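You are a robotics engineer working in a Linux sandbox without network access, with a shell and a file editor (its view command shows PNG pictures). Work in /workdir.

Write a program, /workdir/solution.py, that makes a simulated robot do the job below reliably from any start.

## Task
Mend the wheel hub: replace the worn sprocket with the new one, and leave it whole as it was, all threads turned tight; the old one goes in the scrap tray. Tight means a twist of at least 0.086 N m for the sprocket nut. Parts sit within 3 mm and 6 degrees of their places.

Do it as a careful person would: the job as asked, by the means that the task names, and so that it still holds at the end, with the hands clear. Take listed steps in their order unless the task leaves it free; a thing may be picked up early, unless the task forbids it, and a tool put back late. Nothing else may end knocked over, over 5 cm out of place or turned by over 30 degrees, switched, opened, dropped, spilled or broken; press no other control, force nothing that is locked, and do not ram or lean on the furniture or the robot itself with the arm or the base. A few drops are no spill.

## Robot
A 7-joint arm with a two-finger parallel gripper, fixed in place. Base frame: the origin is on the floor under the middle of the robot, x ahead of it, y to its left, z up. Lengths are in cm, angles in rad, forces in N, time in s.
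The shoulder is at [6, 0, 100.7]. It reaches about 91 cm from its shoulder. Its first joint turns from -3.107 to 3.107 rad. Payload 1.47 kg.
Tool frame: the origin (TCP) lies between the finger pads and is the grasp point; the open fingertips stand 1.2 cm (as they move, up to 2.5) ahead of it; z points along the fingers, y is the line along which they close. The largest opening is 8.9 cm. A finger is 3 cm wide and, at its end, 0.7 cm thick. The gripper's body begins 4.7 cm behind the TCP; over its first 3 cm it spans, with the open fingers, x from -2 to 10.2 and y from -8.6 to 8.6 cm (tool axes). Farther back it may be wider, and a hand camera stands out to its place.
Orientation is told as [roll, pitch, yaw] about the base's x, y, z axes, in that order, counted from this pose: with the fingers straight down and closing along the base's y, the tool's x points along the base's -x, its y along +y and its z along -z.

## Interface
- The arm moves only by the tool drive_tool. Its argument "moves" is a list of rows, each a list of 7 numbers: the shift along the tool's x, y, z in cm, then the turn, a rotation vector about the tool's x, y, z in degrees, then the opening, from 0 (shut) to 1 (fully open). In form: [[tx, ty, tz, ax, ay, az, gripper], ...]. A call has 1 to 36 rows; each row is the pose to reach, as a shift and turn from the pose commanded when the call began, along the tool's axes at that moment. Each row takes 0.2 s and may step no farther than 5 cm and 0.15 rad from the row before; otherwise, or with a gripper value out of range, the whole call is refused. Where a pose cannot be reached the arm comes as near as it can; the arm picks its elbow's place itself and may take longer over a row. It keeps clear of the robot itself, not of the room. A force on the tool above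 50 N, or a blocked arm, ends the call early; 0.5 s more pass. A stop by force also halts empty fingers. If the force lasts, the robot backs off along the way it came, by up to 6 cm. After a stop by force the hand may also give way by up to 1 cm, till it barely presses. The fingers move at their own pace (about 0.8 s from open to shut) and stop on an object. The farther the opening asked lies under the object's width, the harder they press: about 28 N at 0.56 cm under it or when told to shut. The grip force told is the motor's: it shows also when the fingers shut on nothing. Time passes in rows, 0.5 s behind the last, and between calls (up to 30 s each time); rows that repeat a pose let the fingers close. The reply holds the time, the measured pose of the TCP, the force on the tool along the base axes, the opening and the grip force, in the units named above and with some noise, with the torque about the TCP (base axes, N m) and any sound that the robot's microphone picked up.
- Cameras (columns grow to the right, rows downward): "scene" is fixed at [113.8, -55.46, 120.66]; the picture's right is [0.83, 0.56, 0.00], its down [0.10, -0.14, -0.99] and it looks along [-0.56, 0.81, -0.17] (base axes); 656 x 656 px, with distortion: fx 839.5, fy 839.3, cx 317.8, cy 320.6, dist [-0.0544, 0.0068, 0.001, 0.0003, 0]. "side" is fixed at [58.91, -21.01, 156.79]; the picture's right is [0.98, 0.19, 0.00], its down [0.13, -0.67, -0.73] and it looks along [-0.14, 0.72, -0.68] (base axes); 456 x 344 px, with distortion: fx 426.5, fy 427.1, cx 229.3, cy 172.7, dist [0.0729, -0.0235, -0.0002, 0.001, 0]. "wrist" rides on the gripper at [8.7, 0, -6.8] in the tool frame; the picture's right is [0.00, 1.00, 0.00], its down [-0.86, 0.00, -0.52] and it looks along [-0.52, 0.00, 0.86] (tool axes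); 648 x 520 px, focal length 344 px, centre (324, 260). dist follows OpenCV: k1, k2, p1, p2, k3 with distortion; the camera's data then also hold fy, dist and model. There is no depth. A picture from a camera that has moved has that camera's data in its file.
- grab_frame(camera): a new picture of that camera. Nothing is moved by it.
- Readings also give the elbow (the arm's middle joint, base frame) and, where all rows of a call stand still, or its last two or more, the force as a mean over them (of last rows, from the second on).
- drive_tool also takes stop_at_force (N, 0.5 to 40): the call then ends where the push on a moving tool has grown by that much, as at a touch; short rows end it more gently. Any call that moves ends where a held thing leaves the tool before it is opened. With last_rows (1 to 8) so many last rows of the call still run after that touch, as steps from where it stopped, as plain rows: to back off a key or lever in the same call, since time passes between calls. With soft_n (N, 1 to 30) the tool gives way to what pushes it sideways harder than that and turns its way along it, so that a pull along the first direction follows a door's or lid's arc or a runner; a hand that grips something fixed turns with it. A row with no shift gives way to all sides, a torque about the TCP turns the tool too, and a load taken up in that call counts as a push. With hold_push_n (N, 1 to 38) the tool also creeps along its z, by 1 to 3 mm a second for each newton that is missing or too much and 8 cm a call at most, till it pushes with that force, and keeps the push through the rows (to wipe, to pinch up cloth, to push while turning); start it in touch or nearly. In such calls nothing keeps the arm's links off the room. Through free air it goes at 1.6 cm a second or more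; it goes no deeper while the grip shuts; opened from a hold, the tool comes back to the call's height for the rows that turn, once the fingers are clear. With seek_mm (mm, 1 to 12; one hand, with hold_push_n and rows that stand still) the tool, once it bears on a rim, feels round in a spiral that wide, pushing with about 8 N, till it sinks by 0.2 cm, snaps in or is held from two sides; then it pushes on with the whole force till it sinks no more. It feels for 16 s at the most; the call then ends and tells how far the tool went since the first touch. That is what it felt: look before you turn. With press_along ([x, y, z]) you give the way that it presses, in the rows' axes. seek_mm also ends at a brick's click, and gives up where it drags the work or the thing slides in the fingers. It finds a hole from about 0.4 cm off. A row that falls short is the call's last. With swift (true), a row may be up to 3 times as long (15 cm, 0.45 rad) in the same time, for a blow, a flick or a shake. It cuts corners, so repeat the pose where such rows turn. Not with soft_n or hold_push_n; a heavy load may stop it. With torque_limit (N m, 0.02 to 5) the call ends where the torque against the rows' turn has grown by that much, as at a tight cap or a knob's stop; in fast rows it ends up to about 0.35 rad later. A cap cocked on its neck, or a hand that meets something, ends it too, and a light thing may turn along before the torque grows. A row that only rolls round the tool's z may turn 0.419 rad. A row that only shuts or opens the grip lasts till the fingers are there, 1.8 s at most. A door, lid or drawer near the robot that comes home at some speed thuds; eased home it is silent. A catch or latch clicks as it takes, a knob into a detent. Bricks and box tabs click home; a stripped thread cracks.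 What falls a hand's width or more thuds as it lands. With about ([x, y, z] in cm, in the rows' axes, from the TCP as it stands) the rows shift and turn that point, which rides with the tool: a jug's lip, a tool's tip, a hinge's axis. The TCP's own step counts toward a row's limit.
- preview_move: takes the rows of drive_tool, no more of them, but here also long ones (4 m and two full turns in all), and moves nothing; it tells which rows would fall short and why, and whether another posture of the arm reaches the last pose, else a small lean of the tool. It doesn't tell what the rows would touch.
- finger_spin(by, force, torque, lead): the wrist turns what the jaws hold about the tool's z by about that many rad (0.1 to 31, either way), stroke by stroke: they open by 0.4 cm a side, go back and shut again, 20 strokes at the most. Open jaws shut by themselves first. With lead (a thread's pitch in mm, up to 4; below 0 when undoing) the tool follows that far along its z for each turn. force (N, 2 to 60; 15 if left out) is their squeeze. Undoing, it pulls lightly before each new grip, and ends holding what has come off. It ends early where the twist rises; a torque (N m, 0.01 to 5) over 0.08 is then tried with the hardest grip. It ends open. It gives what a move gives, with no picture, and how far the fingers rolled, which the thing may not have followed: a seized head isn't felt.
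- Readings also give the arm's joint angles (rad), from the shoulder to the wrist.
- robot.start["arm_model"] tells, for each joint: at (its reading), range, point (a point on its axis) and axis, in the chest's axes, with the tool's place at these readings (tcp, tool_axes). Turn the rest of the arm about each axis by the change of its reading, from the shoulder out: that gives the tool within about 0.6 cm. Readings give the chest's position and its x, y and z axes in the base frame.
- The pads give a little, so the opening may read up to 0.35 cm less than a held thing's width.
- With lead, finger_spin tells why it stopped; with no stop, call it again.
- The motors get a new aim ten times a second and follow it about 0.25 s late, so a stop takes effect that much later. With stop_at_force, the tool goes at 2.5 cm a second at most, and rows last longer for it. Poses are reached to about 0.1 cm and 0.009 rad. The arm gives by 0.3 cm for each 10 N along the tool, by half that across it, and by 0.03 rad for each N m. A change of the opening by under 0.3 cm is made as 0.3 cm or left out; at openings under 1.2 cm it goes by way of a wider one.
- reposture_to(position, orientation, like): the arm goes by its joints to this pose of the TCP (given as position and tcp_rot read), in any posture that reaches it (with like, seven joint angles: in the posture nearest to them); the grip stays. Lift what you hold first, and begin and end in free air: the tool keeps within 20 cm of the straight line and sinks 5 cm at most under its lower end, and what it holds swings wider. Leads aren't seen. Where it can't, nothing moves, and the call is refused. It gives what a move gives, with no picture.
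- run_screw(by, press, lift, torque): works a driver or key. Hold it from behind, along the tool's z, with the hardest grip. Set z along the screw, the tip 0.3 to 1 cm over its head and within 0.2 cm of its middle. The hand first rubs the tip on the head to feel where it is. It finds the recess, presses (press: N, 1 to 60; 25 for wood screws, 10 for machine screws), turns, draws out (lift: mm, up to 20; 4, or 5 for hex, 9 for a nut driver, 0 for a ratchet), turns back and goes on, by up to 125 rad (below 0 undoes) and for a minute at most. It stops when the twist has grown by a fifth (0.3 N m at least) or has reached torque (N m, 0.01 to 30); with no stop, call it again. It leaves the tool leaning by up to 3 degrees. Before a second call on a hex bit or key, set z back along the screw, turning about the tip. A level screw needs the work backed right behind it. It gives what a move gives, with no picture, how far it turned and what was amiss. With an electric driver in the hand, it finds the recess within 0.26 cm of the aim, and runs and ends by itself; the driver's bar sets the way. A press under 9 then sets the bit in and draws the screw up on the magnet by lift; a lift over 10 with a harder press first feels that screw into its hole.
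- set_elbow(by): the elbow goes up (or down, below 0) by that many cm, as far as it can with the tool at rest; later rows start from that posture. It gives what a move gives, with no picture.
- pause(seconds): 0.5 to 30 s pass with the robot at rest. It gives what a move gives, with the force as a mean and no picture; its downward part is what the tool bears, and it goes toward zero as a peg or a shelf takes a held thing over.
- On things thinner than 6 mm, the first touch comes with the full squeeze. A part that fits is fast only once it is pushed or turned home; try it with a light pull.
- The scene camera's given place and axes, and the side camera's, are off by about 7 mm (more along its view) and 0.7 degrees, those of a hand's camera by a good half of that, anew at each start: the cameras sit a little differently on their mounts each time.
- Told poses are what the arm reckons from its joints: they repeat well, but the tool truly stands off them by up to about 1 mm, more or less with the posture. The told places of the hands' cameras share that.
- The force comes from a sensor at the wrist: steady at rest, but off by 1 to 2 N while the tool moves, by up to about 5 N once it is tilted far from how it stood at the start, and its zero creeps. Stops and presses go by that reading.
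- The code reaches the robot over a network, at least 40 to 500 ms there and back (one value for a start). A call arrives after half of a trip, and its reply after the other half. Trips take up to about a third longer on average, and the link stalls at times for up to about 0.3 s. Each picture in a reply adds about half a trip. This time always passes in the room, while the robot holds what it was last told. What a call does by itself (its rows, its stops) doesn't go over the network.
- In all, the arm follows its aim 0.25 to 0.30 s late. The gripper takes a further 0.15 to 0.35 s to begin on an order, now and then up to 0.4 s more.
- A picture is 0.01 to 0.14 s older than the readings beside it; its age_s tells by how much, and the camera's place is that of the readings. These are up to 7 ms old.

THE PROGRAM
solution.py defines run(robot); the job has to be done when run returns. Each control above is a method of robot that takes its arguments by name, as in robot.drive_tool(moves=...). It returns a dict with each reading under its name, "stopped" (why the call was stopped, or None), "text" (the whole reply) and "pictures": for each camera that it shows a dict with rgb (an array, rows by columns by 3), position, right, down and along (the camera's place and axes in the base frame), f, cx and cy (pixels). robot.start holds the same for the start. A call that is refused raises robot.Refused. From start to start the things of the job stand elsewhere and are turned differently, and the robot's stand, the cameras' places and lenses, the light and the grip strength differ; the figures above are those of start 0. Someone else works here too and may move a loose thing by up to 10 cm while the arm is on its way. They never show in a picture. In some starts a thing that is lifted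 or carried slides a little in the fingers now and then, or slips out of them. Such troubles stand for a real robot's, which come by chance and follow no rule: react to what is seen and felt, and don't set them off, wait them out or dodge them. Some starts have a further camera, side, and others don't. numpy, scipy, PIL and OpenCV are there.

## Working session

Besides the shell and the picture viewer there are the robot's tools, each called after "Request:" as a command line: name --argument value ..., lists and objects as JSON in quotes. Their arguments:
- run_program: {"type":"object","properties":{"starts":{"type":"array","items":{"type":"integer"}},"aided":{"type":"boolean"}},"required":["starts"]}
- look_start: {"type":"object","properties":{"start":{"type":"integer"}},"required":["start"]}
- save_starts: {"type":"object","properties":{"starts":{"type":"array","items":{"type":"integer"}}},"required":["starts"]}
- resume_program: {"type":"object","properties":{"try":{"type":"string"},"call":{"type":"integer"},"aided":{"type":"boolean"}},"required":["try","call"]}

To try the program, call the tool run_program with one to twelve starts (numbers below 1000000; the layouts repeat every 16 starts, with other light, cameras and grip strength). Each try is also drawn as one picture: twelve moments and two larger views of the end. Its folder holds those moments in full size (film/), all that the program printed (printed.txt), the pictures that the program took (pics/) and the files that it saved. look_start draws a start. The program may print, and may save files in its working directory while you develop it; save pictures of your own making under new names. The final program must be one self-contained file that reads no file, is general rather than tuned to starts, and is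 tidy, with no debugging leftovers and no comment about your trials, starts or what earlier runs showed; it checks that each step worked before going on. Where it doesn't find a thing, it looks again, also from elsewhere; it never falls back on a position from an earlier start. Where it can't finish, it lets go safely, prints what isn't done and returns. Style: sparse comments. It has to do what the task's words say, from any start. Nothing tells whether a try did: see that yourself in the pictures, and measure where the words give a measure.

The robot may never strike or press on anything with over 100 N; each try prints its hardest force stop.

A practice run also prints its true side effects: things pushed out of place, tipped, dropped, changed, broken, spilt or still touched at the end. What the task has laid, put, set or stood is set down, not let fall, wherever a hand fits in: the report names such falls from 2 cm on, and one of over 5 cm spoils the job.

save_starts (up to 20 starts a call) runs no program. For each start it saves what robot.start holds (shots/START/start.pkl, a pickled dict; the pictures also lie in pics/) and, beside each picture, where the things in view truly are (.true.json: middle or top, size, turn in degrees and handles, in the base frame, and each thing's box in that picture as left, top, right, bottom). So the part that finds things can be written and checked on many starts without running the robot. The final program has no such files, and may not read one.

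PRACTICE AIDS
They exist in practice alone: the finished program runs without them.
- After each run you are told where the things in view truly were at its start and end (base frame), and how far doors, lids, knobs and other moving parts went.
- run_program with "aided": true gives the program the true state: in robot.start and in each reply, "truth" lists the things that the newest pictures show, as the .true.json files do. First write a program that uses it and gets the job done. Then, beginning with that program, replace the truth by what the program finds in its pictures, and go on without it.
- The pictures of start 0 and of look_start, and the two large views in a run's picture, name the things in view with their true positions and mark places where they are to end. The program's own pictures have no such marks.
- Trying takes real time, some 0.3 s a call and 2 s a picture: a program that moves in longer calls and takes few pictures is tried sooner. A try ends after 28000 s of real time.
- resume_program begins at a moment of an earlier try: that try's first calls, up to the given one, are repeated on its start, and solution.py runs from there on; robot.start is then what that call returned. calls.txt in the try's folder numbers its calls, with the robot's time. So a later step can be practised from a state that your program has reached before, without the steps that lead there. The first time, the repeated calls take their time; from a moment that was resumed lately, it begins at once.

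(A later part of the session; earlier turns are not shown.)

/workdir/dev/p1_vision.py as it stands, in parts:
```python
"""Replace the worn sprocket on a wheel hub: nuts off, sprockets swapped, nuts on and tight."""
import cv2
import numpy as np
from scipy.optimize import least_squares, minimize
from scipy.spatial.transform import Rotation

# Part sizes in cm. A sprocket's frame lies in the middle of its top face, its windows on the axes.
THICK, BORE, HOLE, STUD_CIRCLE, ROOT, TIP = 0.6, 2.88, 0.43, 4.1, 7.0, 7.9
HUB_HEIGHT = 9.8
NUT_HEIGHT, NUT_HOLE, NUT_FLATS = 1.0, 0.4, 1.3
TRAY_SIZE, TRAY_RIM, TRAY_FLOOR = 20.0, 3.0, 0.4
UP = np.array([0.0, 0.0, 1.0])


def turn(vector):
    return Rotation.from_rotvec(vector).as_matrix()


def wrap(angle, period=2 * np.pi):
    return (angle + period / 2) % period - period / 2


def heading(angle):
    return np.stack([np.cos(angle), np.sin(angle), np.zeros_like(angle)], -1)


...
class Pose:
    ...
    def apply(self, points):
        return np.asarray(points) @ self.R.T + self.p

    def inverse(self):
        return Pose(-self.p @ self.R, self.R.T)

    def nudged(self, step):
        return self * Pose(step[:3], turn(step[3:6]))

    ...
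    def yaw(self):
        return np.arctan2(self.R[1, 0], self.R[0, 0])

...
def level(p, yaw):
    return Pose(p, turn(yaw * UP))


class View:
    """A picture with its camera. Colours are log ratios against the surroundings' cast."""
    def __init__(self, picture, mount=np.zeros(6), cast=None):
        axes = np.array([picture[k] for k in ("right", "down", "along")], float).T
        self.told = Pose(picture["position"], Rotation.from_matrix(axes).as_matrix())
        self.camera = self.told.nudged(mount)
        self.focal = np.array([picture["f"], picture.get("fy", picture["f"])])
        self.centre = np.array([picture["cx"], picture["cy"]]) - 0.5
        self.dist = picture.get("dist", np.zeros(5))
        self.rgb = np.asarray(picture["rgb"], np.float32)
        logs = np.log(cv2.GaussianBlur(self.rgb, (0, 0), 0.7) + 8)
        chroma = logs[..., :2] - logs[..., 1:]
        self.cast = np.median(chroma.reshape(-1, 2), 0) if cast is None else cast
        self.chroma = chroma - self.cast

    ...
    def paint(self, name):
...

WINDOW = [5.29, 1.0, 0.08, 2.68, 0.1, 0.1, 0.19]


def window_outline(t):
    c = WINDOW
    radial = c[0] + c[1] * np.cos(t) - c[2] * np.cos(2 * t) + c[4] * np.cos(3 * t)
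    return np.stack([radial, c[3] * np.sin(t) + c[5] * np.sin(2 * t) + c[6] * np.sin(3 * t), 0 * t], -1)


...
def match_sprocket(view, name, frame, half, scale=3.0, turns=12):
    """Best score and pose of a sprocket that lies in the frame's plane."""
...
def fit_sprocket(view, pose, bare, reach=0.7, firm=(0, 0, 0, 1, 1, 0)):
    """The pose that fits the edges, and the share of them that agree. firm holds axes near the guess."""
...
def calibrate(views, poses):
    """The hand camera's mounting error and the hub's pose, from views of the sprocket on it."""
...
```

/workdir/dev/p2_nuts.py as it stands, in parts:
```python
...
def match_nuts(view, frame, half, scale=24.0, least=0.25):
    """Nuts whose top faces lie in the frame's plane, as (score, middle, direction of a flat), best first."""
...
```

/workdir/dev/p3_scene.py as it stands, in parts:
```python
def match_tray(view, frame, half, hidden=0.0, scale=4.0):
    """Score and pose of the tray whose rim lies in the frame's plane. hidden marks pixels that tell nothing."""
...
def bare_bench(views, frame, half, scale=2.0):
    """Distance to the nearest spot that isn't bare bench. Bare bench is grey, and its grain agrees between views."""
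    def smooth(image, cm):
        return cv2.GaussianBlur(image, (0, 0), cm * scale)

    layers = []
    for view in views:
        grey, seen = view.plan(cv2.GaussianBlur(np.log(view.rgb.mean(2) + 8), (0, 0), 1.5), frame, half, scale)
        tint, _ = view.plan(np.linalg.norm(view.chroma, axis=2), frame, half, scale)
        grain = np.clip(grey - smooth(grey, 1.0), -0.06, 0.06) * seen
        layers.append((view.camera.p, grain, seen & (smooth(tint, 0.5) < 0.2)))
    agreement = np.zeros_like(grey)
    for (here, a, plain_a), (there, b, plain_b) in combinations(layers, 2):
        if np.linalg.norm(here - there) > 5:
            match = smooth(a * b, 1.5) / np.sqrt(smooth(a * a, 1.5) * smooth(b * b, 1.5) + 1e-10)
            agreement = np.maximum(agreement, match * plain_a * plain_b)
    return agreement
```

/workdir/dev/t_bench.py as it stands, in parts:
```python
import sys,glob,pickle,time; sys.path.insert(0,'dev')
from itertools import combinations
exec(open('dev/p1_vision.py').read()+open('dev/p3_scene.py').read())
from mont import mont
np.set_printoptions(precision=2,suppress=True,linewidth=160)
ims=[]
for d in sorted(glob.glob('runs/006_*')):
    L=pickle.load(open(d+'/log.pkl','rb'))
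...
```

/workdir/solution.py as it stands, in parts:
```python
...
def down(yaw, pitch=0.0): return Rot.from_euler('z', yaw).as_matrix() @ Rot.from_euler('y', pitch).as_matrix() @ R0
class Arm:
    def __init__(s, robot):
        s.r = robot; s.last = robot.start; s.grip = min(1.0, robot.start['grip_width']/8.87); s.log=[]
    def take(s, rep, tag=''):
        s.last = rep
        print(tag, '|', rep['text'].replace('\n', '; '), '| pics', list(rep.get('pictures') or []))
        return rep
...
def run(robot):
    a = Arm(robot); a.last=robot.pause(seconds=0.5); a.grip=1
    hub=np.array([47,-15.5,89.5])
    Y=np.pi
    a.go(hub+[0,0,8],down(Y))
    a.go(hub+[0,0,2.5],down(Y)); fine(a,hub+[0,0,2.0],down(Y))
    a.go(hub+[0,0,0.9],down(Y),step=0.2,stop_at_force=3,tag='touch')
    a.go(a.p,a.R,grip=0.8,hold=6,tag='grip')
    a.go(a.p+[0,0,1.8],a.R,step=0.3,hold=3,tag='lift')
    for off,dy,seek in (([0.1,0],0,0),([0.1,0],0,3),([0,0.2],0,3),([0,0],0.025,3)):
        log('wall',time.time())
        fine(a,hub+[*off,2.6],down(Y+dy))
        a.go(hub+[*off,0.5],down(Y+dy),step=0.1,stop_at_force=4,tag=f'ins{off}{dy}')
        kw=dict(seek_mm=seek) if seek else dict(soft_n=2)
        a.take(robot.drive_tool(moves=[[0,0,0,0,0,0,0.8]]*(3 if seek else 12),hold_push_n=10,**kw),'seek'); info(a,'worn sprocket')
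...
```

View /workdir/pics/a.png

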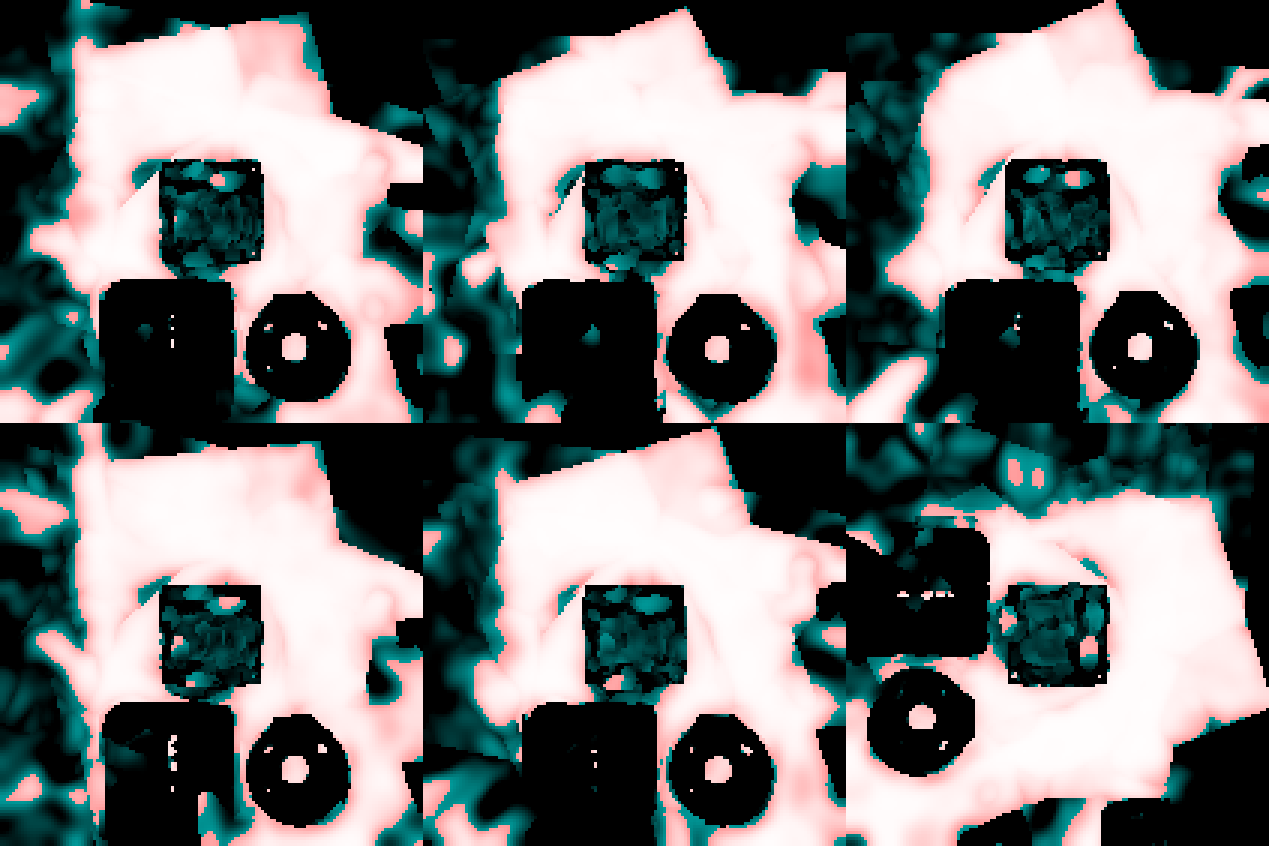

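```bash
cd /workdir; python3 - <<'E'
s=open('dev/p1_vision.py').read()
s=s.replace('''import cv2
import numpy as np
from scipy.optimize import least_squares, minimize
''','''from itertools import combinations

import cv2
import numpy as np
from scipy.optimize import least_squares
''')
s=s.replace('''WINDOW = [5.29, 1.0, 0.08, 2.68, 0.1, 0.1, 0.19]


def window_outline(t):
    c = WINDOW
    radial = c[0] + c[1] * np.cos(t) - c[2] * np.cos(2 * t) + c[4] * np.cos(3 * t)
    return np.stack([radial, c[3] * np.sin(t) + c[5] * np.sin(2 * t) + c[6] * np.sin(3 * t), 0 * t], -1)
''','''def window_outline(t):
    radial = 5.29 + np.cos(t) - 0.08 * np.cos(2 * t) + 0.1 * np.cos(3 * t)
    sideways = 2.68 * np.sin(t) + 0.1 * np.sin(2 * t) + 0.19 * np.sin(3 * t)
    return np.stack([radial, sideways, 0 * t], -1)
''')
s=s.replace('''THICK, BORE, HOLE, STUD_CIRCLE, ROOT, TIP = 0.6, 2.88, 0.43, 4.1, 7.0, 7.9
HUB_HEIGHT = 9.8
''','''THICK, BORE, ROOT, TIP, WEB = 0.6, 2.88, 7.0, 7.9, 8.25
HUB_HEIGHT, BOSS, STUD_CIRCLE, STUD, PITCH = 9.8, 0.25, 4.1, 0.9, 0.125
RACK_HEIGHT = 1.2
''')
s=s.replace('''UP = np.array([0.0, 0.0, 1.0])
''','''
# The hand: shut fingertips stand FINGERTIP ahead of the TCP, which is NUT_GRASP above a held nut's top.
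FINGERTIP, NUT_GRASP = 2.43, 1.8
OPEN, AROUND_NUT, ON_SPROCKET, SHUT = 1.0, 0.3, 0.8, 0.0
SNUG, TIGHT = 0.11, 0.15
SHOULDER = np.array([6.0, 0.0, 100.7])
REST = np.diag([-1.0, 1.0, -1.0])
UP = np.array([0.0, 0.0, 1.0])


class Stuck(Exception):
    pass


class Slipped(Exception):
    pass
''')
open('dev/p1_vision.py','w').write(s)
s=open('dev/p3_scene.py').read()
s=s.replace("    return agreement\n","""    return cv2.distanceTransform(np.pad(agreement > 0.7, 1).astype(np.uint8), cv2.DIST_L2, 5)[1:-1, 1:-1] / scale
""")
open('dev/p3_scene.py','w').write(s)
E
cat > dev/p4_arm.py <<'E'


def azimuth(point):
    return np.arctan2(point[1] - SHOULDER[1], point[0] - SHOULDER[0])


def apart(a, b):
    return float(np.hypot(a[0] - b[0], a[1] - b[1]))


def at_height(point, z):
    return np.array([point[0], point[1], z])


def downward(point, facing=None, pitch=0.0):
    """The tool with its fingers down and its camera toward facing, by default away from the robot."""
    facing = azimuth(point) if facing is None else facing
    return Pose(point, turn((facing + np.pi) * UP) @ turn([0, pitch, 0]) @ REST)


def wrist_roll(pose):
    return wrap(pose.yaw - azimuth(pose.p))


class Arm:
    def __init__(self, robot):
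        self.robot = robot
        self.mount, self.cast = np.zeros(6), None
        self.opening, self.held = OPEN, None
        self.read(robot.start)

    def read(self, reply):
        self.pose = self.aim = Pose(reply["position"], Rotation.from_euler("xyz", reply["tcp_rot"]).as_matrix() @ REST)
        self.width = reply["grip_width"]
        return reply

    def drive(self, poses, **options):
        steps = [self.aim.inverse() * pose for pose in poses]
        rows = [[*s.p.tolist(), *Rotation.from_matrix(s.R).as_rotvec(degrees=True).tolist(), self.opening] for s in steps]
        reply = self.read(self.robot.drive_tool(moves=rows, **options))
        if not reply["stopped"] and np.linalg.norm(poses[-1].p - self.pose.p) < 0.2:
            miss = self.pose.inverse() * poses[-1]
            self.aim = self.pose.nudged(np.r_[miss.p, Rotation.from_matrix(miss.R).as_rotvec()] * 0.6)
        if self.held and (self.width < 0.9 * self.held - 0.3 or "left the" in (reply["stopped"] or "")):
            self.held = None
            raise Slipped
        return reply

    def move(self, goal, step=3.0, feel=None):
        """Goes straight to the goal, or with feel to a touch of that many newtons. Tells whether it was stopped."""
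        start = self.aim
        swing = wrist_roll(goal) - wrist_roll(start) + wrap(azimuth(goal.p) - azimuth(start.p))
        lean = Rotation.from_matrix((turn(swing * UP) @ start.R).T @ goal.R).as_rotvec()
        count = int(max(np.linalg.norm(goal.p - start.p) / step, (abs(swing) + np.linalg.norm(lean)) / 0.13)) + 1
        path = [Pose(start.p + t * (goal.p - start.p), turn(t * swing * UP) @ start.R @ turn(t * lean))
                for t in np.arange(1, count + 1) / count]
        options = {"stop_at_force": feel} if feel else {}
        for part in np.array_split(path, int(max(count / 34, abs(swing) / 2.4)) + 1):
            if self.drive([*part, part[-1]], **options)["stopped"]:
                return True
        return False

    def reach(self, goal, within=0.4, step=3.0):
        for _ in range(5):
            self.move(goal, step)
            miss = self.pose.p - goal.p
            if np.hypot(*miss[:2]) < within and abs(miss[2]) < max(within, 0.1):
                return
        if np.linalg.norm(miss) > 0.4:
            raise Stuck("the arm can't get to where it has to")

    def shift(self, offset, step=3.0, feel=None):
        return self.move(Pose(self.aim.p + offset, self.aim.R), step, feel)

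    def lower(self, z, feel=3.0, step=0.1):
        return self.shift((z - self.aim.p[2]) * UP, step, feel)

    def travel(self, goal, over):
        """Up, across at a height of at least over, and down."""
        if apart(self.pose.p, goal.p) > 1 or abs(wrap(self.pose.yaw - goal.yaw)) > 0.2:
            if self.pose.p[2] < over - 0.3:
                self.shift((over - self.aim.p[2]) * UP)
            if goal.p[2] < over - 0.3:
                self.reach(Pose(at_height(goal.p, over), goal.R), 1.0)
        self.reach(goal)

    def swing_to(self, goal):
        like = [float(azimuth(goal.p)), 0.2, 0.0, 1.5, 0.0, 1.4, float(-wrist_roll(goal))]
        orientation = Rotation.from_matrix(goal.R @ REST).as_euler("xyz").tolist()
        self.read(self.robot.reposture_to(position=goal.p.tolist(), orientation=orientation, like=like))

    def jaws(self, opening):
        self.opening, self.held = opening, None
        self.drive([self.aim] * 7)
        return self.width

    def grasp(self, opening, least, most):
        if least < self.jaws(opening) < most:
            self.held = self.width
        return self.held is not None

    def press(self, force, seek=None):
        options = {"seek_mm": seek} if seek else {"soft_n": 2}
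        self.drive([self.aim] * (3 if seek else 8), hold_push_n=force, **options)

    def spin(self, angle, torque):
        """Turns the nut between the jaws. Tells how far, and why it stopped."""
        self.opening, self.held = AROUND_NUT, None
        reply = self.read(self.robot.finger_spin(by=angle, torque=torque, lead=float(np.sign(angle)) * PITCH * 10))
        return abs(reply.get("fingers rolled", 0.0)), reply["stopped"] or ""

    def picture(self):
        return self.robot.grab_frame(camera="wrist")["pictures"]["wrist"]

    def look(self):
        return View(self.picture(), self.mount, self.cast)
E
cat > dev/p5_job.py <<'E'


def spot_sprocket(view, name, point, heights, half, scale=3.0, turns=12):
    return max((match_sprocket(view, name, level(at_height(point, z), 0), half, scale, turns) for z in heights),
               key=lambda match: match[0])


def nearest_turn(pose, yaw):
    """The sprocket's pose, turned by whole quarters to lie nearest to yaw."""
    quarters = round(wrap(yaw - pose.yaw) / (np.pi / 2))
    return pose * level([0, 0, 0], quarters * np.pi / 2)


class Job:
    def __init__(self, robot):
        self.robot, self.arm = robot, Arm(robot)
        self.hub = self.tray = None
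        self.sprockets, self.nuts, self.fitted = {}, {}, set()
        self.steps = [("find the hub, the tray and the new sprocket", self.survey),
                      ("take the nuts off", self.remove_nuts),
                      ("lay the worn sprocket in the scrap tray", self.scrap_worn),
                      ("put the new sprocket on the hub", self.mount_new),
                      ("run the nuts on", self.fit_nuts),
                      ("tighten the nuts", self.tighten_nuts),
                      ("check the finished work", self.inspect)]

    @property
    def top(self):
        return self.hub.p[2]

    @property
    def bench(self):
        return self.top - HUB_HEIGHT

    def stud(self, k):
        return self.hub.apply(STUD_CIRCLE * heading(np.pi / 4 + k * np.pi / 2))

    def travel(self, goal):
        self.arm.travel(goal, self.top + 5.5)

    def look_at(self, point, height, facing=None):
        self.travel(downward(point + height * UP, facing))
        return self.arm.look()

    # Finding things

    def survey(self):
        self.measure_hub(self.find_hub())
        self.find_tray()
        self.find_sprocket("new")
        self.choose_parking()

    def glimpses(self):
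        """Batches of pictures to find the hub in: those of the start, then others from the hand's camera."""
        yield self.robot.start["pictures"].values()
        start = self.arm.pose.p
        for offset in (0, 0.7, -0.7, 1.4, -1.4, 2.1, -2.1):
            point = at_height(SHOULDER + 32 * heading(np.array(np.clip(azimuth(start) + offset, -2.8, 2.8))), start[2] + 5)
            try:
                self.arm.swing_to(downward(point, pitch=0.7))
            except self.robot.Refused:
                continue
            yield [self.arm.picture()]

    def find_hub(self):
        heights = SHOULDER[2] + np.arange(-30, 12, 3.0)
        for pictures in self.glimpses():
            guesses = [spot_sprocket(View(picture), "worn", SHOULDER + [14, 0, 0], heights, 80, 1.5, 4) for picture in pictures]
            for score, guess in sorted(guesses, key=lambda match: -match[0]):
                if score < 0.33:
                    break
                try:
                    self.arm.swing_to(downward(guess.p + 23 * UP))
                except self.robot.Refused:
                    continue
                self.arm.jaws(OPEN)
                view = self.arm.look()
                score, pose = spot_sprocket(view, "worn", guess.p, guess.p[2] + np.arange(-9, 8, 1.5), 20)
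                pose, share = fit_sprocket(view, pose, False, firm=(0, 0, 0, 100, 100, 0))
                if score > 0.4 and share > 0.3:
                    self.arm.cast = view.cast
                    return level(pose.p, pose.yaw)
        raise Stuck("the hub is nowhere to be seen")

    def measure_hub(self, guess):
        """Views the hub from all round, for its pose and for how the hand's camera sits on its mount."""
        arm, facing = self.arm, azimuth(guess.p)
        for _ in range(2):
            pictures, views, poses = [], [], []
            for roll, height, pitch in ((0, 20, 0), (0, 9, 0), (2.1, 9, 0), (0, 12, 0.45), (-2.1, 9, 0), (-2.1, 16, 0), (-1, 9, 0.35)):
                arm.reach(downward(guess.p + height * UP, facing + roll, pitch))
                pictures.append(arm.picture())
                view = View(pictures[-1], cast=arm.cast)
                pose, share = fit_sprocket(view, nearest_turn(match_sprocket(view, "worn", guess, 14)[1], guess.yaw), False)
                if share > 0.3:
                    views.append(view)
                    poses.append(pose)
            if len(views) >= 5:
                arm.mount, hub, residual = calibrate(views, poses)
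                if residual < 0.6:
                    self.hub = self.sprockets["worn"] = level(hub.p, hub.yaw)
                    self.views = [View(picture, arm.mount, arm.cast) for picture in pictures]
                    self.room = bare_bench(self.views, level(at_height(hub.p, self.bench), 0), 40)
                    return
        raise Stuck("the hub can't be measured")

    def lookouts(self, guess, height):
        """Views from over the guess, then from places round it and round the hub."""
        yield self.look_at(guess, height)
        for centre, radius in ((guess, 9), (self.hub.p, 18)):
            for angle in azimuth(centre) + np.pi * np.array([1, 0.5, -0.5]):
                yield self.look_at(at_height(centre + radius * heading(angle), guess[2]), height + 4)

    def find_tray(self):
        rim = level(at_height(self.hub.p, self.bench + TRAY_RIM), 0)
        guess = self.tray or max((match_tray(view, rim, 35) for view in self.views), key=lambda match: match[0])[1]
        for view in self.lookouts(guess.p, 24):
            score, pose = match_tray(view, level(guess.p, 0), 35)
            if score > 0.4 and apart(pose.p, self.arm.pose.p) > 3:
                score, pose = match_tray(self.look_at(pose.p, 24), level(pose.p, 0), 10)
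            if score > 0.4:
                self.tray = pose
                return
        raise Stuck("the scrap tray can't be found")

    def find_sprocket(self, name):
        heights = self.bench + np.array([THICK, THICK + RACK_HEIGHT, 3.2, HUB_HEIGHT, HUB_HEIGHT + 1.5])
        guess = self.sprockets.get(name) or max(
            (spot_sprocket(view, name, self.hub.p, heights[1:2], 45) for view in self.views), key=lambda match: match[0])[1]
        for view in self.lookouts(guess.p, 20):
            score, pose = spot_sprocket(view, name, guess.p, heights, 35)
            if score < 0.3:
                continue
            view = self.look_at(pose.p, 10)
            score, pose = spot_sprocket(view, name, pose.p, pose.p[2] + np.arange(-2, 2.5, 1.0), 15)
            pose, share = fit_sprocket(view, pose, apart(pose.p, self.hub.p) > 3)
            if share > 0.4:
                self.sprockets[name] = pose
                return pose
        raise Stuck(f"the {name} sprocket can't be found")

    def room_at(self, point):
        column, row = np.clip(np.round((point - self.hub.p)[:2] * 2).astype(int) + 80, 0, 160)
        return self.room[row, column]

    def choose_parking(self):
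        def arc(angle):
            return [at_height(self.hub.p + 17.5 * heading(angle + 0.24 * k), self.bench) for k in range(4)]

        def merit(spots):
            return min(7, *map(self.room_at, spots)) - 0.03 * apart(np.mean(spots, 0), SHOULDER)

        self.parking = max(map(arc, np.radians(np.arange(0, 360, 4))), key=merit)
        if min(map(self.room_at, self.parking)) < 2.5:
            raise Stuck("there is no free place on the bench for the nuts")

    def facing_at(self, point, flat=None):
        """A facing for the hand at a nut: square to its flats, and with the camera where there is room."""
        def merit(facing):
            outline = downward(point, facing).apply([[10, 0, 0], [5, 0, 0], [0, 5, 0], [0, -5, 0]])
            crowding = sum(max(0, TIP + 4 - apart(p, self.hub.p)) for p in outline) if point[2] < self.top - 2 else 0
            return 0.3 * min(7, self.room_at(outline[0])) - abs(wrap(facing - azimuth(point))) - crowding

        first = azimuth(point) + (0 if flat is None else wrap(flat - azimuth(point), np.pi / 3))
        return max(first + np.pi / 3 * np.arange(-2, 2.1, 0.25 if flat is None else 1), key=merit)

    # Nuts

    def straddle(self, k, feel_boss=False):
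        """Sets the open jaws round the nut that is seated on stud k."""
        arm, grip = self.arm, self.top + NUT_HEIGHT + NUT_GRASP
        facing = nearest_turn(self.hub, azimuth(self.hub.p)).yaw
        arm.opening = AROUND_NUT
        self.travel(downward(at_height(self.stud(k), self.top + 4.4), facing))
        arm.reach(downward(at_height(self.stud(k), self.top + 4.0), facing), 0.06)
        if arm.lower(grip - 0.6 * feel_boss):
            error = arm.pose.p[2] - (self.top + BOSS + FINGERTIP)
            if error > 0.4:
                raise Stuck("the jaws don't go down round a nut")
            self.hub = level(self.hub.p + error * UP, self.hub.yaw)
            arm.mount[:3] += error * np.array([0, 0.52, -0.86]) * -1 * 0
        arm.reach(downward(at_height(self.stud(k), self.top + NUT_HEIGHT + NUT_GRASP + 0.05), facing), 0.06)

    def unscrew(self):
        """Turns the nut between the jaws till it is off and held."""
        arm = self.arm
        while arm.pose.p[2] < self.top + STUD + NUT_HEIGHT + NUT_GRASP + 0.6:
            turned, why = arm.spin(-31, 0.3)
            if "come off" in why:
                break
            if turned < 0.5:
                raise Stuck("a nut won't turn")
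        if not arm.grasp(SHUT, 1.0, 1.9):
            raise Slipped
        if arm.shift(1.2 * UP, 0.2, feel=8):
            raise Stuck("a nut won't come off its stud")

    def set_nut_down(self, k):
        arm, spot = self.arm, self.parking[k]
        held = NUT_HEIGHT + NUT_GRASP
        self.travel(downward(spot + (held + 2.5) * UP, self.facing_at(spot)))
        if not arm.lower(spot[2] + held + 0.6, step=0.4) and not arm.lower(spot[2] + FINGERTIP - 0.3):
            raise Stuck("there is no bench under the nut")
        arm.jaws(AROUND_NUT)
        self.nuts[k] = at_height(arm.pose.p, spot[2] + NUT_HEIGHT)
        arm.shift(3 * UP, 1.0)
        return self.nut_below(self.nuts[k], 1.0) is not None

    def nut_below(self, point, half):
        found = match_nuts(self.arm.look(), level(point, 0), half, least=0.42)
        return found[0] if found else None

    def find_nut(self, k):
        """Where nut k stands, with the direction of a flat."""
        guess = self.nuts[k]
        others = [p for j, p in self.nuts.items() if j != k]
        self.arm.opening = OPEN
        for view in self.lookouts(at_height(guess, self.bench), 16):
            found = []
            for z in (self.bench, self.top):
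                found += [nut for nut in match_nuts(view, level(at_height(guess, z + NUT_HEIGHT), 0), 18, 20.0, 0.45)
                          if (apart(nut[1], self.hub.p) < TIP) == (z == self.top) and all(apart(nut[1], p) > 1.2 for p in others)]
            if found:
                return max(found, key=lambda nut: nut[0] - 0.02 * apart(nut[1], guess))[1:]
        raise Stuck("a nut can't be found")

    def pick_nut(self, k):
        """Takes up nut k and tells where it sits in the hand."""
        arm = self.arm
        for _ in range(6):
            point, flat = self.find_nut(k)
            self.nuts[k] = point
            facing = self.facing_at(point, flat)
            arm.opening = AROUND_NUT
            self.travel(downward(point + 3.6 * UP, facing))
            seen = self.nut_below(point, 1.0)
            if not seen:
                continue
            point = self.nuts[k] = seen[1]
            arm.reach(downward(point + 3.0 * UP, facing), 0.05)
            if arm.lower(point[2] + NUT_GRASP - 0.05, step=0.2) or not arm.grasp(SHUT, 1.1, 1.45):
                arm.jaws(AROUND_NUT)
                arm.shift(3 * UP)
                continue
            seen = self.nut_below(point, 0.6)
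            return arm.pose.inverse().apply(seen[1] if seen else point)
        raise Stuck("a nut can't be picked up")

    def persist(self, k, attempt):
        """Repeats the attempt on nut k till it succeeds, also where the nut slips out of the fingers."""
        for again in range(6):
            try:
                if attempt(k, again):
                    return
            except Slipped:
                self.nuts[k] = self.arm.pose.p
                self.arm.jaws(AROUND_NUT)
                self.arm.shift(3 * UP)
        raise Stuck("a nut doesn't get to its place")

    def remove_nut(self, k, again):
        if again:
            self.pick_nut(k)
        else:
            self.straddle(k, feel_boss=k == 0)
            self.unscrew()
        return self.set_nut_down(k)

    def remove_nuts(self):
        self.nuts = {k: self.stud(k) for k in range(4)}
        for k in (0, 2, 1, 3):
            self.persist(k, self.remove_nut)

    def start_nut(self, k, in_hand):
        """Sets the held nut on stud k. Tells whether the thread has taken it."""
        arm = self.arm
        tip = self.stud(k) + (STUD + NUT_HEIGHT) * UP
        tool = downward(tip)
        self.travel(Pose(tip + 0.7 * UP - tool.R @ in_hand, tool.R))
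        for seek in (None, 3, 5):
            seen = match_nuts(arm.look(), arm.pose * Pose(in_hand, REST), 0.8, least=0.35)
            if seen and np.linalg.norm(arm.pose.inverse().apply(seen[0][1]) - in_hand) > 0.12:
                return False
            arm.reach(Pose(tip + 0.4 * UP - tool.R @ in_hand, tool.R), 0.04)
            if not arm.lower(arm.pose.p[2] - 1.0):
                return False
            arm.press(8, seek)
            if arm.shift(0.7 * UP, 0.1, feel=5):
                return True
        return False

    def run_down(self):
        """Turns the started nut on. Tells whether it got snug at the thread's end."""
        arm, total = self.arm, 0.0
        while total < 2 * np.pi * (STUD + 0.3) / PITCH:
            turned, why = arm.spin(31, SNUG)
            total += max(turned, 5)
            if "torque" in why:
                return arm.pose.p[2] < self.top + NUT_HEIGHT + NUT_GRASP + 0.3
        return False

    def fit_nut(self, k, again):
        arm = self.arm
        if not self.start_nut(k, self.pick_nut(k)):
            self.set_nut_down(k)
            return False
        self.nuts[k] = self.stud(k)
        if not self.run_down():
            self.unscrew()
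            self.set_nut_down(k)
            return False
        arm.jaws(AROUND_NUT)
        arm.shift(2.5 * UP, 0.5)
        return True

    def fit_nuts(self):
        for k in (0, 2, 1, 3):
            self.persist(k, self.fit_nut)

    def tighten_nuts(self):
        for k in (0, 2, 1, 3):
            self.straddle(k)
            if not any("torque" in self.arm.spin(4, TIGHT)[1] for _ in range(3)):
                raise Stuck("a nut doesn't get tight")
            self.arm.jaws(AROUND_NUT)
            self.arm.shift(2.5 * UP, 0.5)

    # Sprockets

    def pick_sprocket(self, name):
        """Grips the sprocket through two windows and lifts it clear."""
        arm = self.arm
        for _ in range(6):
            arm.opening = OPEN
            pose = self.find_sprocket(name)
            bare = apart(pose.p, self.hub.p) > 3
            pose = nearest_turn(level(pose.p, pose.yaw) if pose.tilt < 0.06 else pose, azimuth(pose.p))
            self.travel(pose * downward(3.2 * UP, 0))
            seen, share = fit_sprocket(arm.look(), pose, bare, 0.4)
            if share < 0.4 or apart(seen.p, pose.p) > 0.5:
                continue
            pose = level(seen.p, seen.yaw) if seen.tilt < 0.06 else seen
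            arm.reach(pose * downward(2.0 * UP, 0), 0.07)
            if arm.move(pose * downward(0.5 * UP, 0), 0.15, feel=3):
                arm.shift(0.12 * UP)
            depth = pose.inverse().apply(arm.pose.p)[2]
            if depth < 1.0 and arm.grasp(ON_SPROCKET, WEB - 0.35, WEB + 0.3) and not arm.shift(2.2 * UP, 0.2, feel=15):
                return
            arm.jaws(OPEN)
            arm.shift(4 * UP, 1.0)
        raise Stuck(f"the {name} sprocket can't be picked up")

    def held_sprocket(self):
        """The held sprocket's pose in the tool frame."""
        arm = self.arm
        view = arm.look()
        guess = arm.pose * downward(0.7 * UP, 0).inverse()
        pose, share = max((fit_sprocket(view, guess.nudged(np.array([x, 0, 0, 0, 0, 0])), True) for x in (0, -0.7, 0.7)),
                          key=lambda fit: fit[1])
        return arm.pose.inverse() * (pose if share > 0.3 else guess)

    def carry(self, pose):
        """Brings the held sprocket to the pose, by a quarter turn of it that suits the wrist."""
        in_hand = self.held_sprocket()
        pose = nearest_turn(pose, azimuth(pose.p))
        self.arm.travel(pose * in_hand.inverse(), self.top + 3.8)
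        return pose

    def lay_in_tray(self):
        arm = self.arm
        for _ in range(4):
            self.carry(level(self.tray.p + 3 * UP, self.tray.yaw))
            view = arm.look()
            hidden = np.maximum(view.paint("worn"), view.rgb.max(2) < 0)
            score, tray = match_tray(view, level(self.tray.p, 0), 12, hidden)
            floor = self.bench + TRAY_FLOOR + THICK - self.held_sprocket().inverse().p[2] * -1
            if arm.lower(floor + 0.8, 4, 0.3):
                arm.shift(3 * UP)
                continue
            arm.lower(floor - 0.5, 4)
            return True
        return False

    def seat_on_hub(self):
        arm = self.arm
        seat = self.carry(level(self.hub.p + (STUD + THICK + 1.0) * UP, self.hub.yaw))
        seat = level(self.hub.p, seat.yaw)
        for _ in range(4):
            in_hand = self.held_sprocket()
            home = seat * in_hand.inverse()
            arm.reach(Pose(home.p + (STUD + THICK + 0.4) * UP, home.R), 0.04)
            arm.lower(home.p[2] - 0.3, 4)
            if arm.pose.p[2] > home.p[2] + 0.15:
                arm.press(10, 3)
            if arm.pose.p[2] < home.p[2] + 0.2:
                return True
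            arm.lower(home.p[2] + STUD + THICK + 0.8, 15, 0.2)
        return False

    def deliver(self, name, place, arrived):
        for _ in range(5):
            try:
                self.pick_sprocket(name)
                if not place():
                    raise Stuck(f"the {name} sprocket doesn't go into its place")
            except Slipped:
                pass
            self.sprockets[name] = level(at_height(self.arm.pose.p, min(self.arm.pose.p[2], self.top)), 0)
            self.arm.jaws(OPEN)
            self.arm.shift(4 * UP, 1.0)
            if arrived():
                return
        raise Stuck(f"the {name} sprocket doesn't stay in its place")

    def worn_in_tray(self):
        pose = self.find_sprocket("worn")
        self.find_tray()
        return np.abs(self.tray.inverse().apply(pose.p)[:2]).max() < 3 and pose.p[2] < self.bench + 1.6 and pose.tilt < 0.1

    def new_on_hub(self):
        pose = self.find_sprocket("new")
        return np.linalg.norm(pose.p - self.hub.p) < 0.3 and pose.tilt < 0.05 and abs(wrap(pose.yaw - self.hub.yaw, np.pi / 2)) < 0.06

    def scrap_worn(self):
        self.arm.opening = OPEN
        self.find_tray()
        self.deliver("worn", self.lay_in_tray, self.worn_in_tray)

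    def mount_new(self):
        self.deliver("new", self.seat_on_hub, self.new_on_hub)

    def inspect(self):
        self.arm.opening = OPEN
        if not self.worn_in_tray() or not self.new_on_hub():
            raise Stuck("a sprocket has left its place")

    def withdraw(self):
        """Sets down what is held and takes the hand out of the way."""
        arm = self.arm
        if self.hub is None:
            return
        if arm.held:
            arm.held = None
            arm.lower(self.bench + 1, 4, 0.3)
            arm.jaws(AROUND_NUT if arm.width < 3 else OPEN)
        arm.shift(max(0, self.top + 20 - arm.pose.p[2]) * UP)


def run(robot):
    job = Job(robot)
    try:
        while job.steps:
            job.steps[0][1]()
            job.steps.pop(0)
        print("The new sprocket is on, its nuts are tight, and the worn one lies in the scrap tray.")
    except (Stuck, Slipped, robot.Refused) as why:
        print(f"Stopped: {why}. Not done: {'; '.join(name for name, _ in job.steps)}.")
    job.withdraw()
E
cat > dev/harness.py <<'E'


# ---- development harness ----
import sys as _sys, pickle as _pickle, traceback as _tb, time as _time
_LOG = open('log.txt', 'w')
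def log(*x): print(*x, file=_LOG, flush=True)
np.set_printoptions(precision=3, suppress=True, linewidth=200)
def _where():
    f = _sys._getframe(2); names = []
    while f:
        if 'self' in f.f_locals and type(f.f_locals['self']).__name__ in ('Job', 'Arm') and f.f_code.co_name not in ('drive', '<genexpr>', 'persist', 'picture'):
            names.append(f.f_code.co_name)
        f = f.f_back
    return '/'.join(reversed(names[:4]))
class _Proxy:
    def __init__(s, robot):
        s._r = robot; s.start = robot.start; s.Refused = robot.Refused; s.n = 0; s.pics = []; s.last = robot.start; s.seen = {}; s.job = None
    def __getattr__(s, name):
        fn = getattr(s._r, name)
        def call(**kw):
            rep = fn(**kw); s.n += 1
            if name == 'grab_frame':
                for cam, pic in rep['pictures'].items():
                    s.pics.append(dict(n=s.n, where=_where(), cam=cam, pic={**pic, 'rgb': cv2.imencode('.png', pic['rgb'])[1]}, truth=rep.get('truth'),
                                       last={k: v for k, v in s.last.items() if k in ('position', 'tcp_rot', 'grip_width', 'clock')}))
                log(f"{s.n:4d} PIC#{len(s.pics)-1} {_where()}")
                tr = [t for t in rep.get('truth') or [] if 'centre' in t and ('sprocket' in t['name'] or 'tray' in t['name'])]
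                new = [t for t in tr if (t['name'], tuple(t['centre']), t['tilt']) not in s.seen]
                for t in new: s.seen[(t['name'], tuple(t['centre']), t['tilt'])] = 1
                if new: log('        TRUTH', '; '.join(f"{t['name']} {t['centre']} y{t['yaw']} t{t['tilt']}" for t in new))
                return rep
            s.last = rep
            opts = {k: v for k, v in kw.items() if k not in ('moves', 'position', 'orientation', 'like')}
            extra = {k: v for k, v in rep.items() if k in ('fingers rolled', 'the tool went since the first touch', 'sound', 'sounds', 'heard')}
            odd = [k for k in rep if k not in ('clock','position','tcp_rot','ft_force','mean force','wrist_torque','grip_width','grasp_force','joint angles','elbow','chest position','chest axes','text','truth','pictures','stopped','fingers rolled','strokes','the tool went since the first touch') and not k.startswith(('joints allow','stopped in row'))]
            st = (rep['stopped'] or '').replace('the force on the tool changed by as much as was asked', 'TOUCH').split('; the commanded pose')[0]
            log(f"{s.n:4d} {_where()} t={rep['clock']} p={rep['position']} r={rep['tcp_rot']} F={rep.get('mean force', rep['ft_force'])} Tz={rep['wrist_torque'][2]} w={rep['grip_width']} j7={rep['joint angles'][6]}",
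                opts or '', extra or '', {k: rep[k] for k in odd} or '', st and 'STOP ' + st[:200])
            return rep
        return call
def _fmt(x):
    if isinstance(x, Pose): return f"Pose({x.p}, yaw {np.degrees(x.yaw):.1f}, tilt {np.degrees(x.tilt):.1f})"
    if isinstance(x, (tuple, list)): return '(' + ', '.join(map(_fmt, x[:5])) + ')'
    if isinstance(x, (float, np.floating)): return f"{x:.2f}"
    return str(x)
def _spy(name):
    fn = globals()[name]
    def f(*a, **k):
        r = fn(*a, **k); log('        ', name, _fmt(r)); return r
    globals()[name] = f
for _n in ('fit_sprocket', 'match_tray', 'match_nuts', 'calibrate', 'spot_sprocket'): _spy(_n)
def _spym(name):
    fn = getattr(Job, name)
    def f(self, *a, **k):
        try: r = fn(self, *a, **k)
        except Exception as e: log('     !!', name, a[:1], repr(e)); raise
        log('     ==', name, _fmt([x for x in a if not callable(x)]), '->', _fmt(r)); return r
    setattr(Job, name, f)
for _n in [n for n in ('pick_nut', 'find_nut', 'start_nut', 'run_down', 'set_nut_down', 'held_sprocket', 'seat_on_hub', 'lay_in_tray', 'worn_in_tray', 'new_on_hub', 'find_sprocket', 'pick_sprocket', 'straddle', 'unscrew') if hasattr(Job, n)]: _spym(_n)
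_run = run; _init = Job.__init__; _jobs = []
def _keep(self, robot): _init(self, robot); _jobs.append(self)
Job.__init__ = _keep
def run(robot):
    p = _Proxy(robot); t0 = _time.time()
    try: _run(p)
    except Exception: print(_tb.format_exc()[-900:]); log(_tb.format_exc())
    j = _jobs[0]
    log('wall', _time.time() - t0, 'cpu', _time.process_time(), 'hub', _fmt(j.hub), 'parking', getattr(j, 'parking', None))
    _pickle.dump(dict(pics=p.pics, mount=j.arm.mount, cast=j.arm.cast, hub=j.hub and (j.hub.p, j.hub.R)), open('log.pkl', 'wb'))
E
cat > dev/build.sh <<'E'
#!/bin/bash
cd /workdir
cat dev/p1_vision.py dev/p2_nuts.py dev/p3_scene.py dev/p4_arm.py dev/p5_job.py > dev/final.py
if [ "$1" = final ]; then cp dev/final.py solution.py; else cat dev/final.py dev/harness.py $1 > solution.py; fi
python3 -c "import ast;ast.parse(open('solution.py').read())" && wc -l dev/final.py
E
chmod +x dev/build.sh; dev/build.sh; head -c 200 dev/p2_nuts.py; python3 -m pyflakes dev/final.py 2>&1 | head; grep -n "truth" runs/007_start14/printed.txt | head -3; du -sh runs; df -h /workdir | tail -1
```

```text
909 dev/final.py


def nut_kernels(scale):
    """Edge templates for a nut's top face: the dark hole, and the hexagon at six turns."""
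    x, y = disc_grid(1.0, scale)
    spot = x + 1j * y
    hole = np.exp(-((np.abs
python3.13: No module named pyflakes
225M	runs
/dev/vda        252G  1.9G   80G   3% /
```

```bash
cd /workdir; python3 - <<'E'
s=open('dev/p5_job.py').read()
s=s.replace("            arm.mount[:3] += error * np.array([0, 0.52, -0.86]) * -1 * 0\n","")
s=s.replace('''            view = arm.look()
            hidden = np.maximum(view.paint("worn"), view.rgb.max(2) < 0)
            score, tray = match_tray(view, level(self.tray.p, 0), 12, hidden)
            floor = self.bench + TRAY_FLOOR + THICK - self.held_sprocket().inverse().p[2] * -1
''','''            view = arm.look()
            score, tray = match_tray(view, level(self.tray.p, 0), 12, view.paint("worn"))
            floor = self.bench + TRAY_FLOOR + THICK + self.held_sprocket().p[2]
''')
s=s.replace("self.carry(level(self.tray.p + 3 * UP, self.tray.yaw))","self.carry(level(self.tray.p + 5 * UP, self.tray.yaw))")
open('dev/p5_job.py','w').write(s)
s=open('dev/p4_arm.py').read()
s=s.replace('''            self.move(goal, step)
            miss''','''            if self.move(goal, step):
                raise Stuck("something is in the arm's way")
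            miss''')
open('dev/p4_arm.py','w').write(s)
E
dev/build.sh
```

```text
908 dev/final.py
```

Request:
run_program --starts '[200,201,202,203]' --aided true

```text
start 200: the program ran to its end; ended at 45 s after 27 calls; force stops 0; side effects: none; picture: runs/012_start200/film.png
truly, at the start (base frame, cm): new sprocket middle [56.2, 50.6, 81.5], turned 0.0 degrees; sprocket nut middle [66.0, 25.8, 90.3], turned -45.0 degrees; sprocket nut middle [61.9, 29.9, 90.3], turned -45.0 degrees; sprocket nut middle [57.8, 25.8, 90.3], turned -45.0 degrees; sprocket nut middle [61.9, 21.7, 90.3], turned -45.0 degrees; worn sprocket middle [61.9, 25.8, 89.5], turned -45.0 degrees; scrap tray top [42.1, 36.4, 80.4], turned -45.0 degrees; scrap tray middle [42.1, 36.4, 81.5], turned -45.0 degrees
truly, at the end (base frame, cm): new sprocket middle [56.2, 50.6, 81.5], turned 0.0 degrees; sprocket nut middle [66.0, 25.8, 90.3], turned -45.0 degrees; sprocket nut middle [61.9, 29.9, 90.3], turned -45.0 degrees; sprocket nut middle [57.8, 25.8, 90.3], turned -45.0 degrees; sprocket nut middle [61.9, 21.7, 90.3], turned -45.0 degrees; worn sprocket middle [61.9, 25.8, 89.5], turned -45.0 degrees; scrap tray top [42.1, 36.4, 80.4], turned -45.0 degrees; sprocket rest middle [56.2, 50.6, 80.6], turned -45.0 degrees; scrap tray middle [42.1, 36.4, 81.5], turned -45.0 degrees; wheel hub leaflet middle [83.2, 57.4, 93.3], turned -44.0 degrees
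Stopped: the arm can't get to where it has to. Not done: find the hub, the tray and the new sprocket; take the nuts off; lay the worn sprocket in the scrap tray; put the new sprocket on the hub; run the nuts on; tighten the nuts; check the finished work.

start 201: the program ran to its end; ended at 658 s after 82 calls; force stops 0; side effects: hub nut2 is still touched; picture: runs/012_start201/film.png
truly, at the start (base frame, cm): new sprocket middle [60.5, 11.0, 81.5], turned -45.0 degrees; sprocket nut middle [49.9, -13.4, 90.3], turned -90.0 degrees; sprocket nut middle [49.9, -7.6, 90.3], turned -90.0 degrees; sprocket nut middle [44.1, -7.6, 90.3], turned -90.0 degrees; sprocket nut middle [44.1, -13.4, 90.3], turned -90.0 degrees; worn sprocket middle [47.0, -10.5, 89.5], turned -90.0 degrees; scrap tray top [40.5, 11.0, 80.4], turned -90.0 degrees; wheel hub leaflet middle [84.8, -9.0, 93.3], turned -80.0 degrees; scrap tray middle [40.5, 11.0, 81.5], turned -90.0 degrees; sprocket rest middle [60.5, 11.0, 80.6], turned -90.0 degrees
truly, at the end (base frame, cm): new sprocket middle [60.5, 11.0, 81.5], turned -45.0 degrees; sprocket nut middle [49.9, -13.4, 90.3], turned -90.0 degrees; sprocket nut middle [42.6, -27.4, 80.5], turned -127.0 degrees; sprocket nut middle [44.3, -11.4, 92.0], turned -50.0 degrees; sprocket nut middle [51.0, -27.5, 80.5], turned -76.0 degrees; worn sprocket middle [47.0, -10.5, 89.5], turned -90.0 degrees; scrap tray top [40.5, 11.0, 80.4], turned -90.0 degrees; scrap tray middle [40.5, 11.0, 81.5], turned -90.0 degrees; sprocket rest middle [60.5, 11.0, 80.6], turned -90.0 degrees; wheel hub leaflet middle [84.8, -9.0, 93.3], turned -80.0 degrees
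Stopped: the arm can't get to where it has to. Not done: take the nuts off; lay the worn sprocket in the scrap tray; put the new sprocket on the hub; run the nuts on; tighten the nuts; check the finished work.
ep, feel)
           ~~~~~~~~~~^^^^^^^^^^^^^^^^^^^^^^^^^^^^^^^^^^^^^^
  File "solution.py", line 409, in shift
    return self.move(Pose(self.aim.p + offset, self.aim.R), step, feel)
           ~~~~~~~~~^^^^^^^^^^^^^^^^^^^^^^^^^^^^^^^^^^^^^^^^^^^^^^^^^^^
  File "solution.py", line 394, in move
    if self.drive([*part, part[-1]], **options)["stopped"]:
       ~~~~~~~~~~^^^^^^^^^^^^^^^^^^^^^^^^^^^^^^
  File "solution.py", line 375, in drive
    reply = self.read(self.robot.drive_tool(moves=rows, **options))
                      ~~~~~~~~~~~~~~~~~~~~~^^^^^^^^^^^^^^^^^^^^^^^
  File "solution.py", line 929, in call
    rep = fn(**kw); s.n += 1
           ~~~~~~~~~~~~^^
Refused: row 1 steps farther than a row can; nothing moved

start 202: the program ran to its end; ended at 898 s after 100 calls; force stops 0; side effects: none; picture: runs/012_start202/film.png
truly, at the start (base frame, cm): new sprocket middle [45.6, 54.1, 81.5], turned 0.0 degrees; sprocket nut middle [55.4, 29.4, 90.3], turned -45.0 degrees; sprocket nut middle [51.3, 33.5, 90.3], turned -45.0 degrees; sprocket nut middle [47.2, 29.4, 90.3], turned -45.0 degrees; sprocket nut middle [51.3, 25.3, 90.3], turned -45.0 degrees; worn sprocket middle [51.3, 29.4, 89.5], turned -45.0 degrees; scrap tray top [31.5, 40.0, 80.4], turned -45.0 degrees; scrap tray middle [31.5, 40.0, 81.5], turned -45.0 degrees; sprocket rest middle [45.6, 54.1, 80.6], turned -45.0 degrees
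truly, at the end (base frame, cm): new sprocket middle [45.6, 54.1, 81.5], turned 0.0 degrees; sprocket nut middle [56.9, 28.5, 90.3], turned 153.0 degrees; sprocket nut middle [59.0, 13.8, 80.5], turned -76.0 degrees; sprocket nut middle [62.5, 16.1, 80.5], turned -74.0 degrees; sprocket nut middle [65.3, 19.2, 80.5], turned -72.0 degrees; worn sprocket middle [51.3, 29.4, 89.5], turned -45.0 degrees; scrap tray top [31.5, 40.0, 80.4], turned -45.0 degrees; scrap tray middle [31.5, 40.0, 81.5], turned -45.0 degrees; sprocket rest middle [45.6, 54.1, 80.6], turned -45.0 degrees; wheel hub leaflet middle [69.8, 64.7, 93.3], turned -51.0 degrees
Stopped: row 1 steps farther than a row can; nothing moved. Not done: take the nuts off; lay the worn sprocket in the scrap tray; put the new sprocket on the hub; run the nuts on; tighten the nuts; check the finished work.

start 203: the program ran to its end; ended at 879 s after 96 calls; force stops 0; side effects: none; picture: runs/012_start203/film.png
truly, at the start (base frame, cm): new sprocket middle [42.1, 50.6, 81.5], turned 0.0 degrees; sprocket nut middle [51.8, 25.8, 90.3], turned -45.0 degrees; sprocket nut middle [47.7, 29.9, 90.3], turned -45.0 degrees; sprocket nut middle [43.6, 25.8, 90.3], turned -45.0 degrees; sprocket nut middle [47.7, 21.7, 90.3], turned -45.0 degrees; worn sprocket middle [47.7, 25.8, 89.5], turned -45.0 degrees; scrap tray top [27.9, 36.4, 80.4], turned -45.0 degrees
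truly, at the end (base frame, cm): new sprocket middle [42.1, 50.6, 81.5], turned 0.0 degrees; sprocket nut middle [53.5, 25.1, 90.3], turned 157.0 degrees; sprocket nut middle [56.5, 10.8, 80.5], turned -78.0 degrees; sprocket nut middle [59.8, 13.3, 80.5], turned -76.0 degrees; sprocket nut middle [62.5, 16.6, 80.5], turned -29.0 degrees; worn sprocket middle [47.7, 25.8, 89.5], turned -45.0 degrees; scrap tray top [27.9, 36.4, 80.4], turned -45.0 degrees; scrap tray middle [27.9, 36.4, 81.5], turned -45.0 degrees; sprocket rest middle [42.1, 50.6, 80.6], turned -45.0 degrees; wheel hub leaflet middle [71.5, 54.8, 93.3], turned -42.0 degrees
Stopped: row 1 steps farther than a row can; nothing moved. Not done: take the nuts off; lay the worn sprocket in the scrap tray; put the new sprocket on the hub; run the nuts on; tighten the nuts; check the finished work.
```

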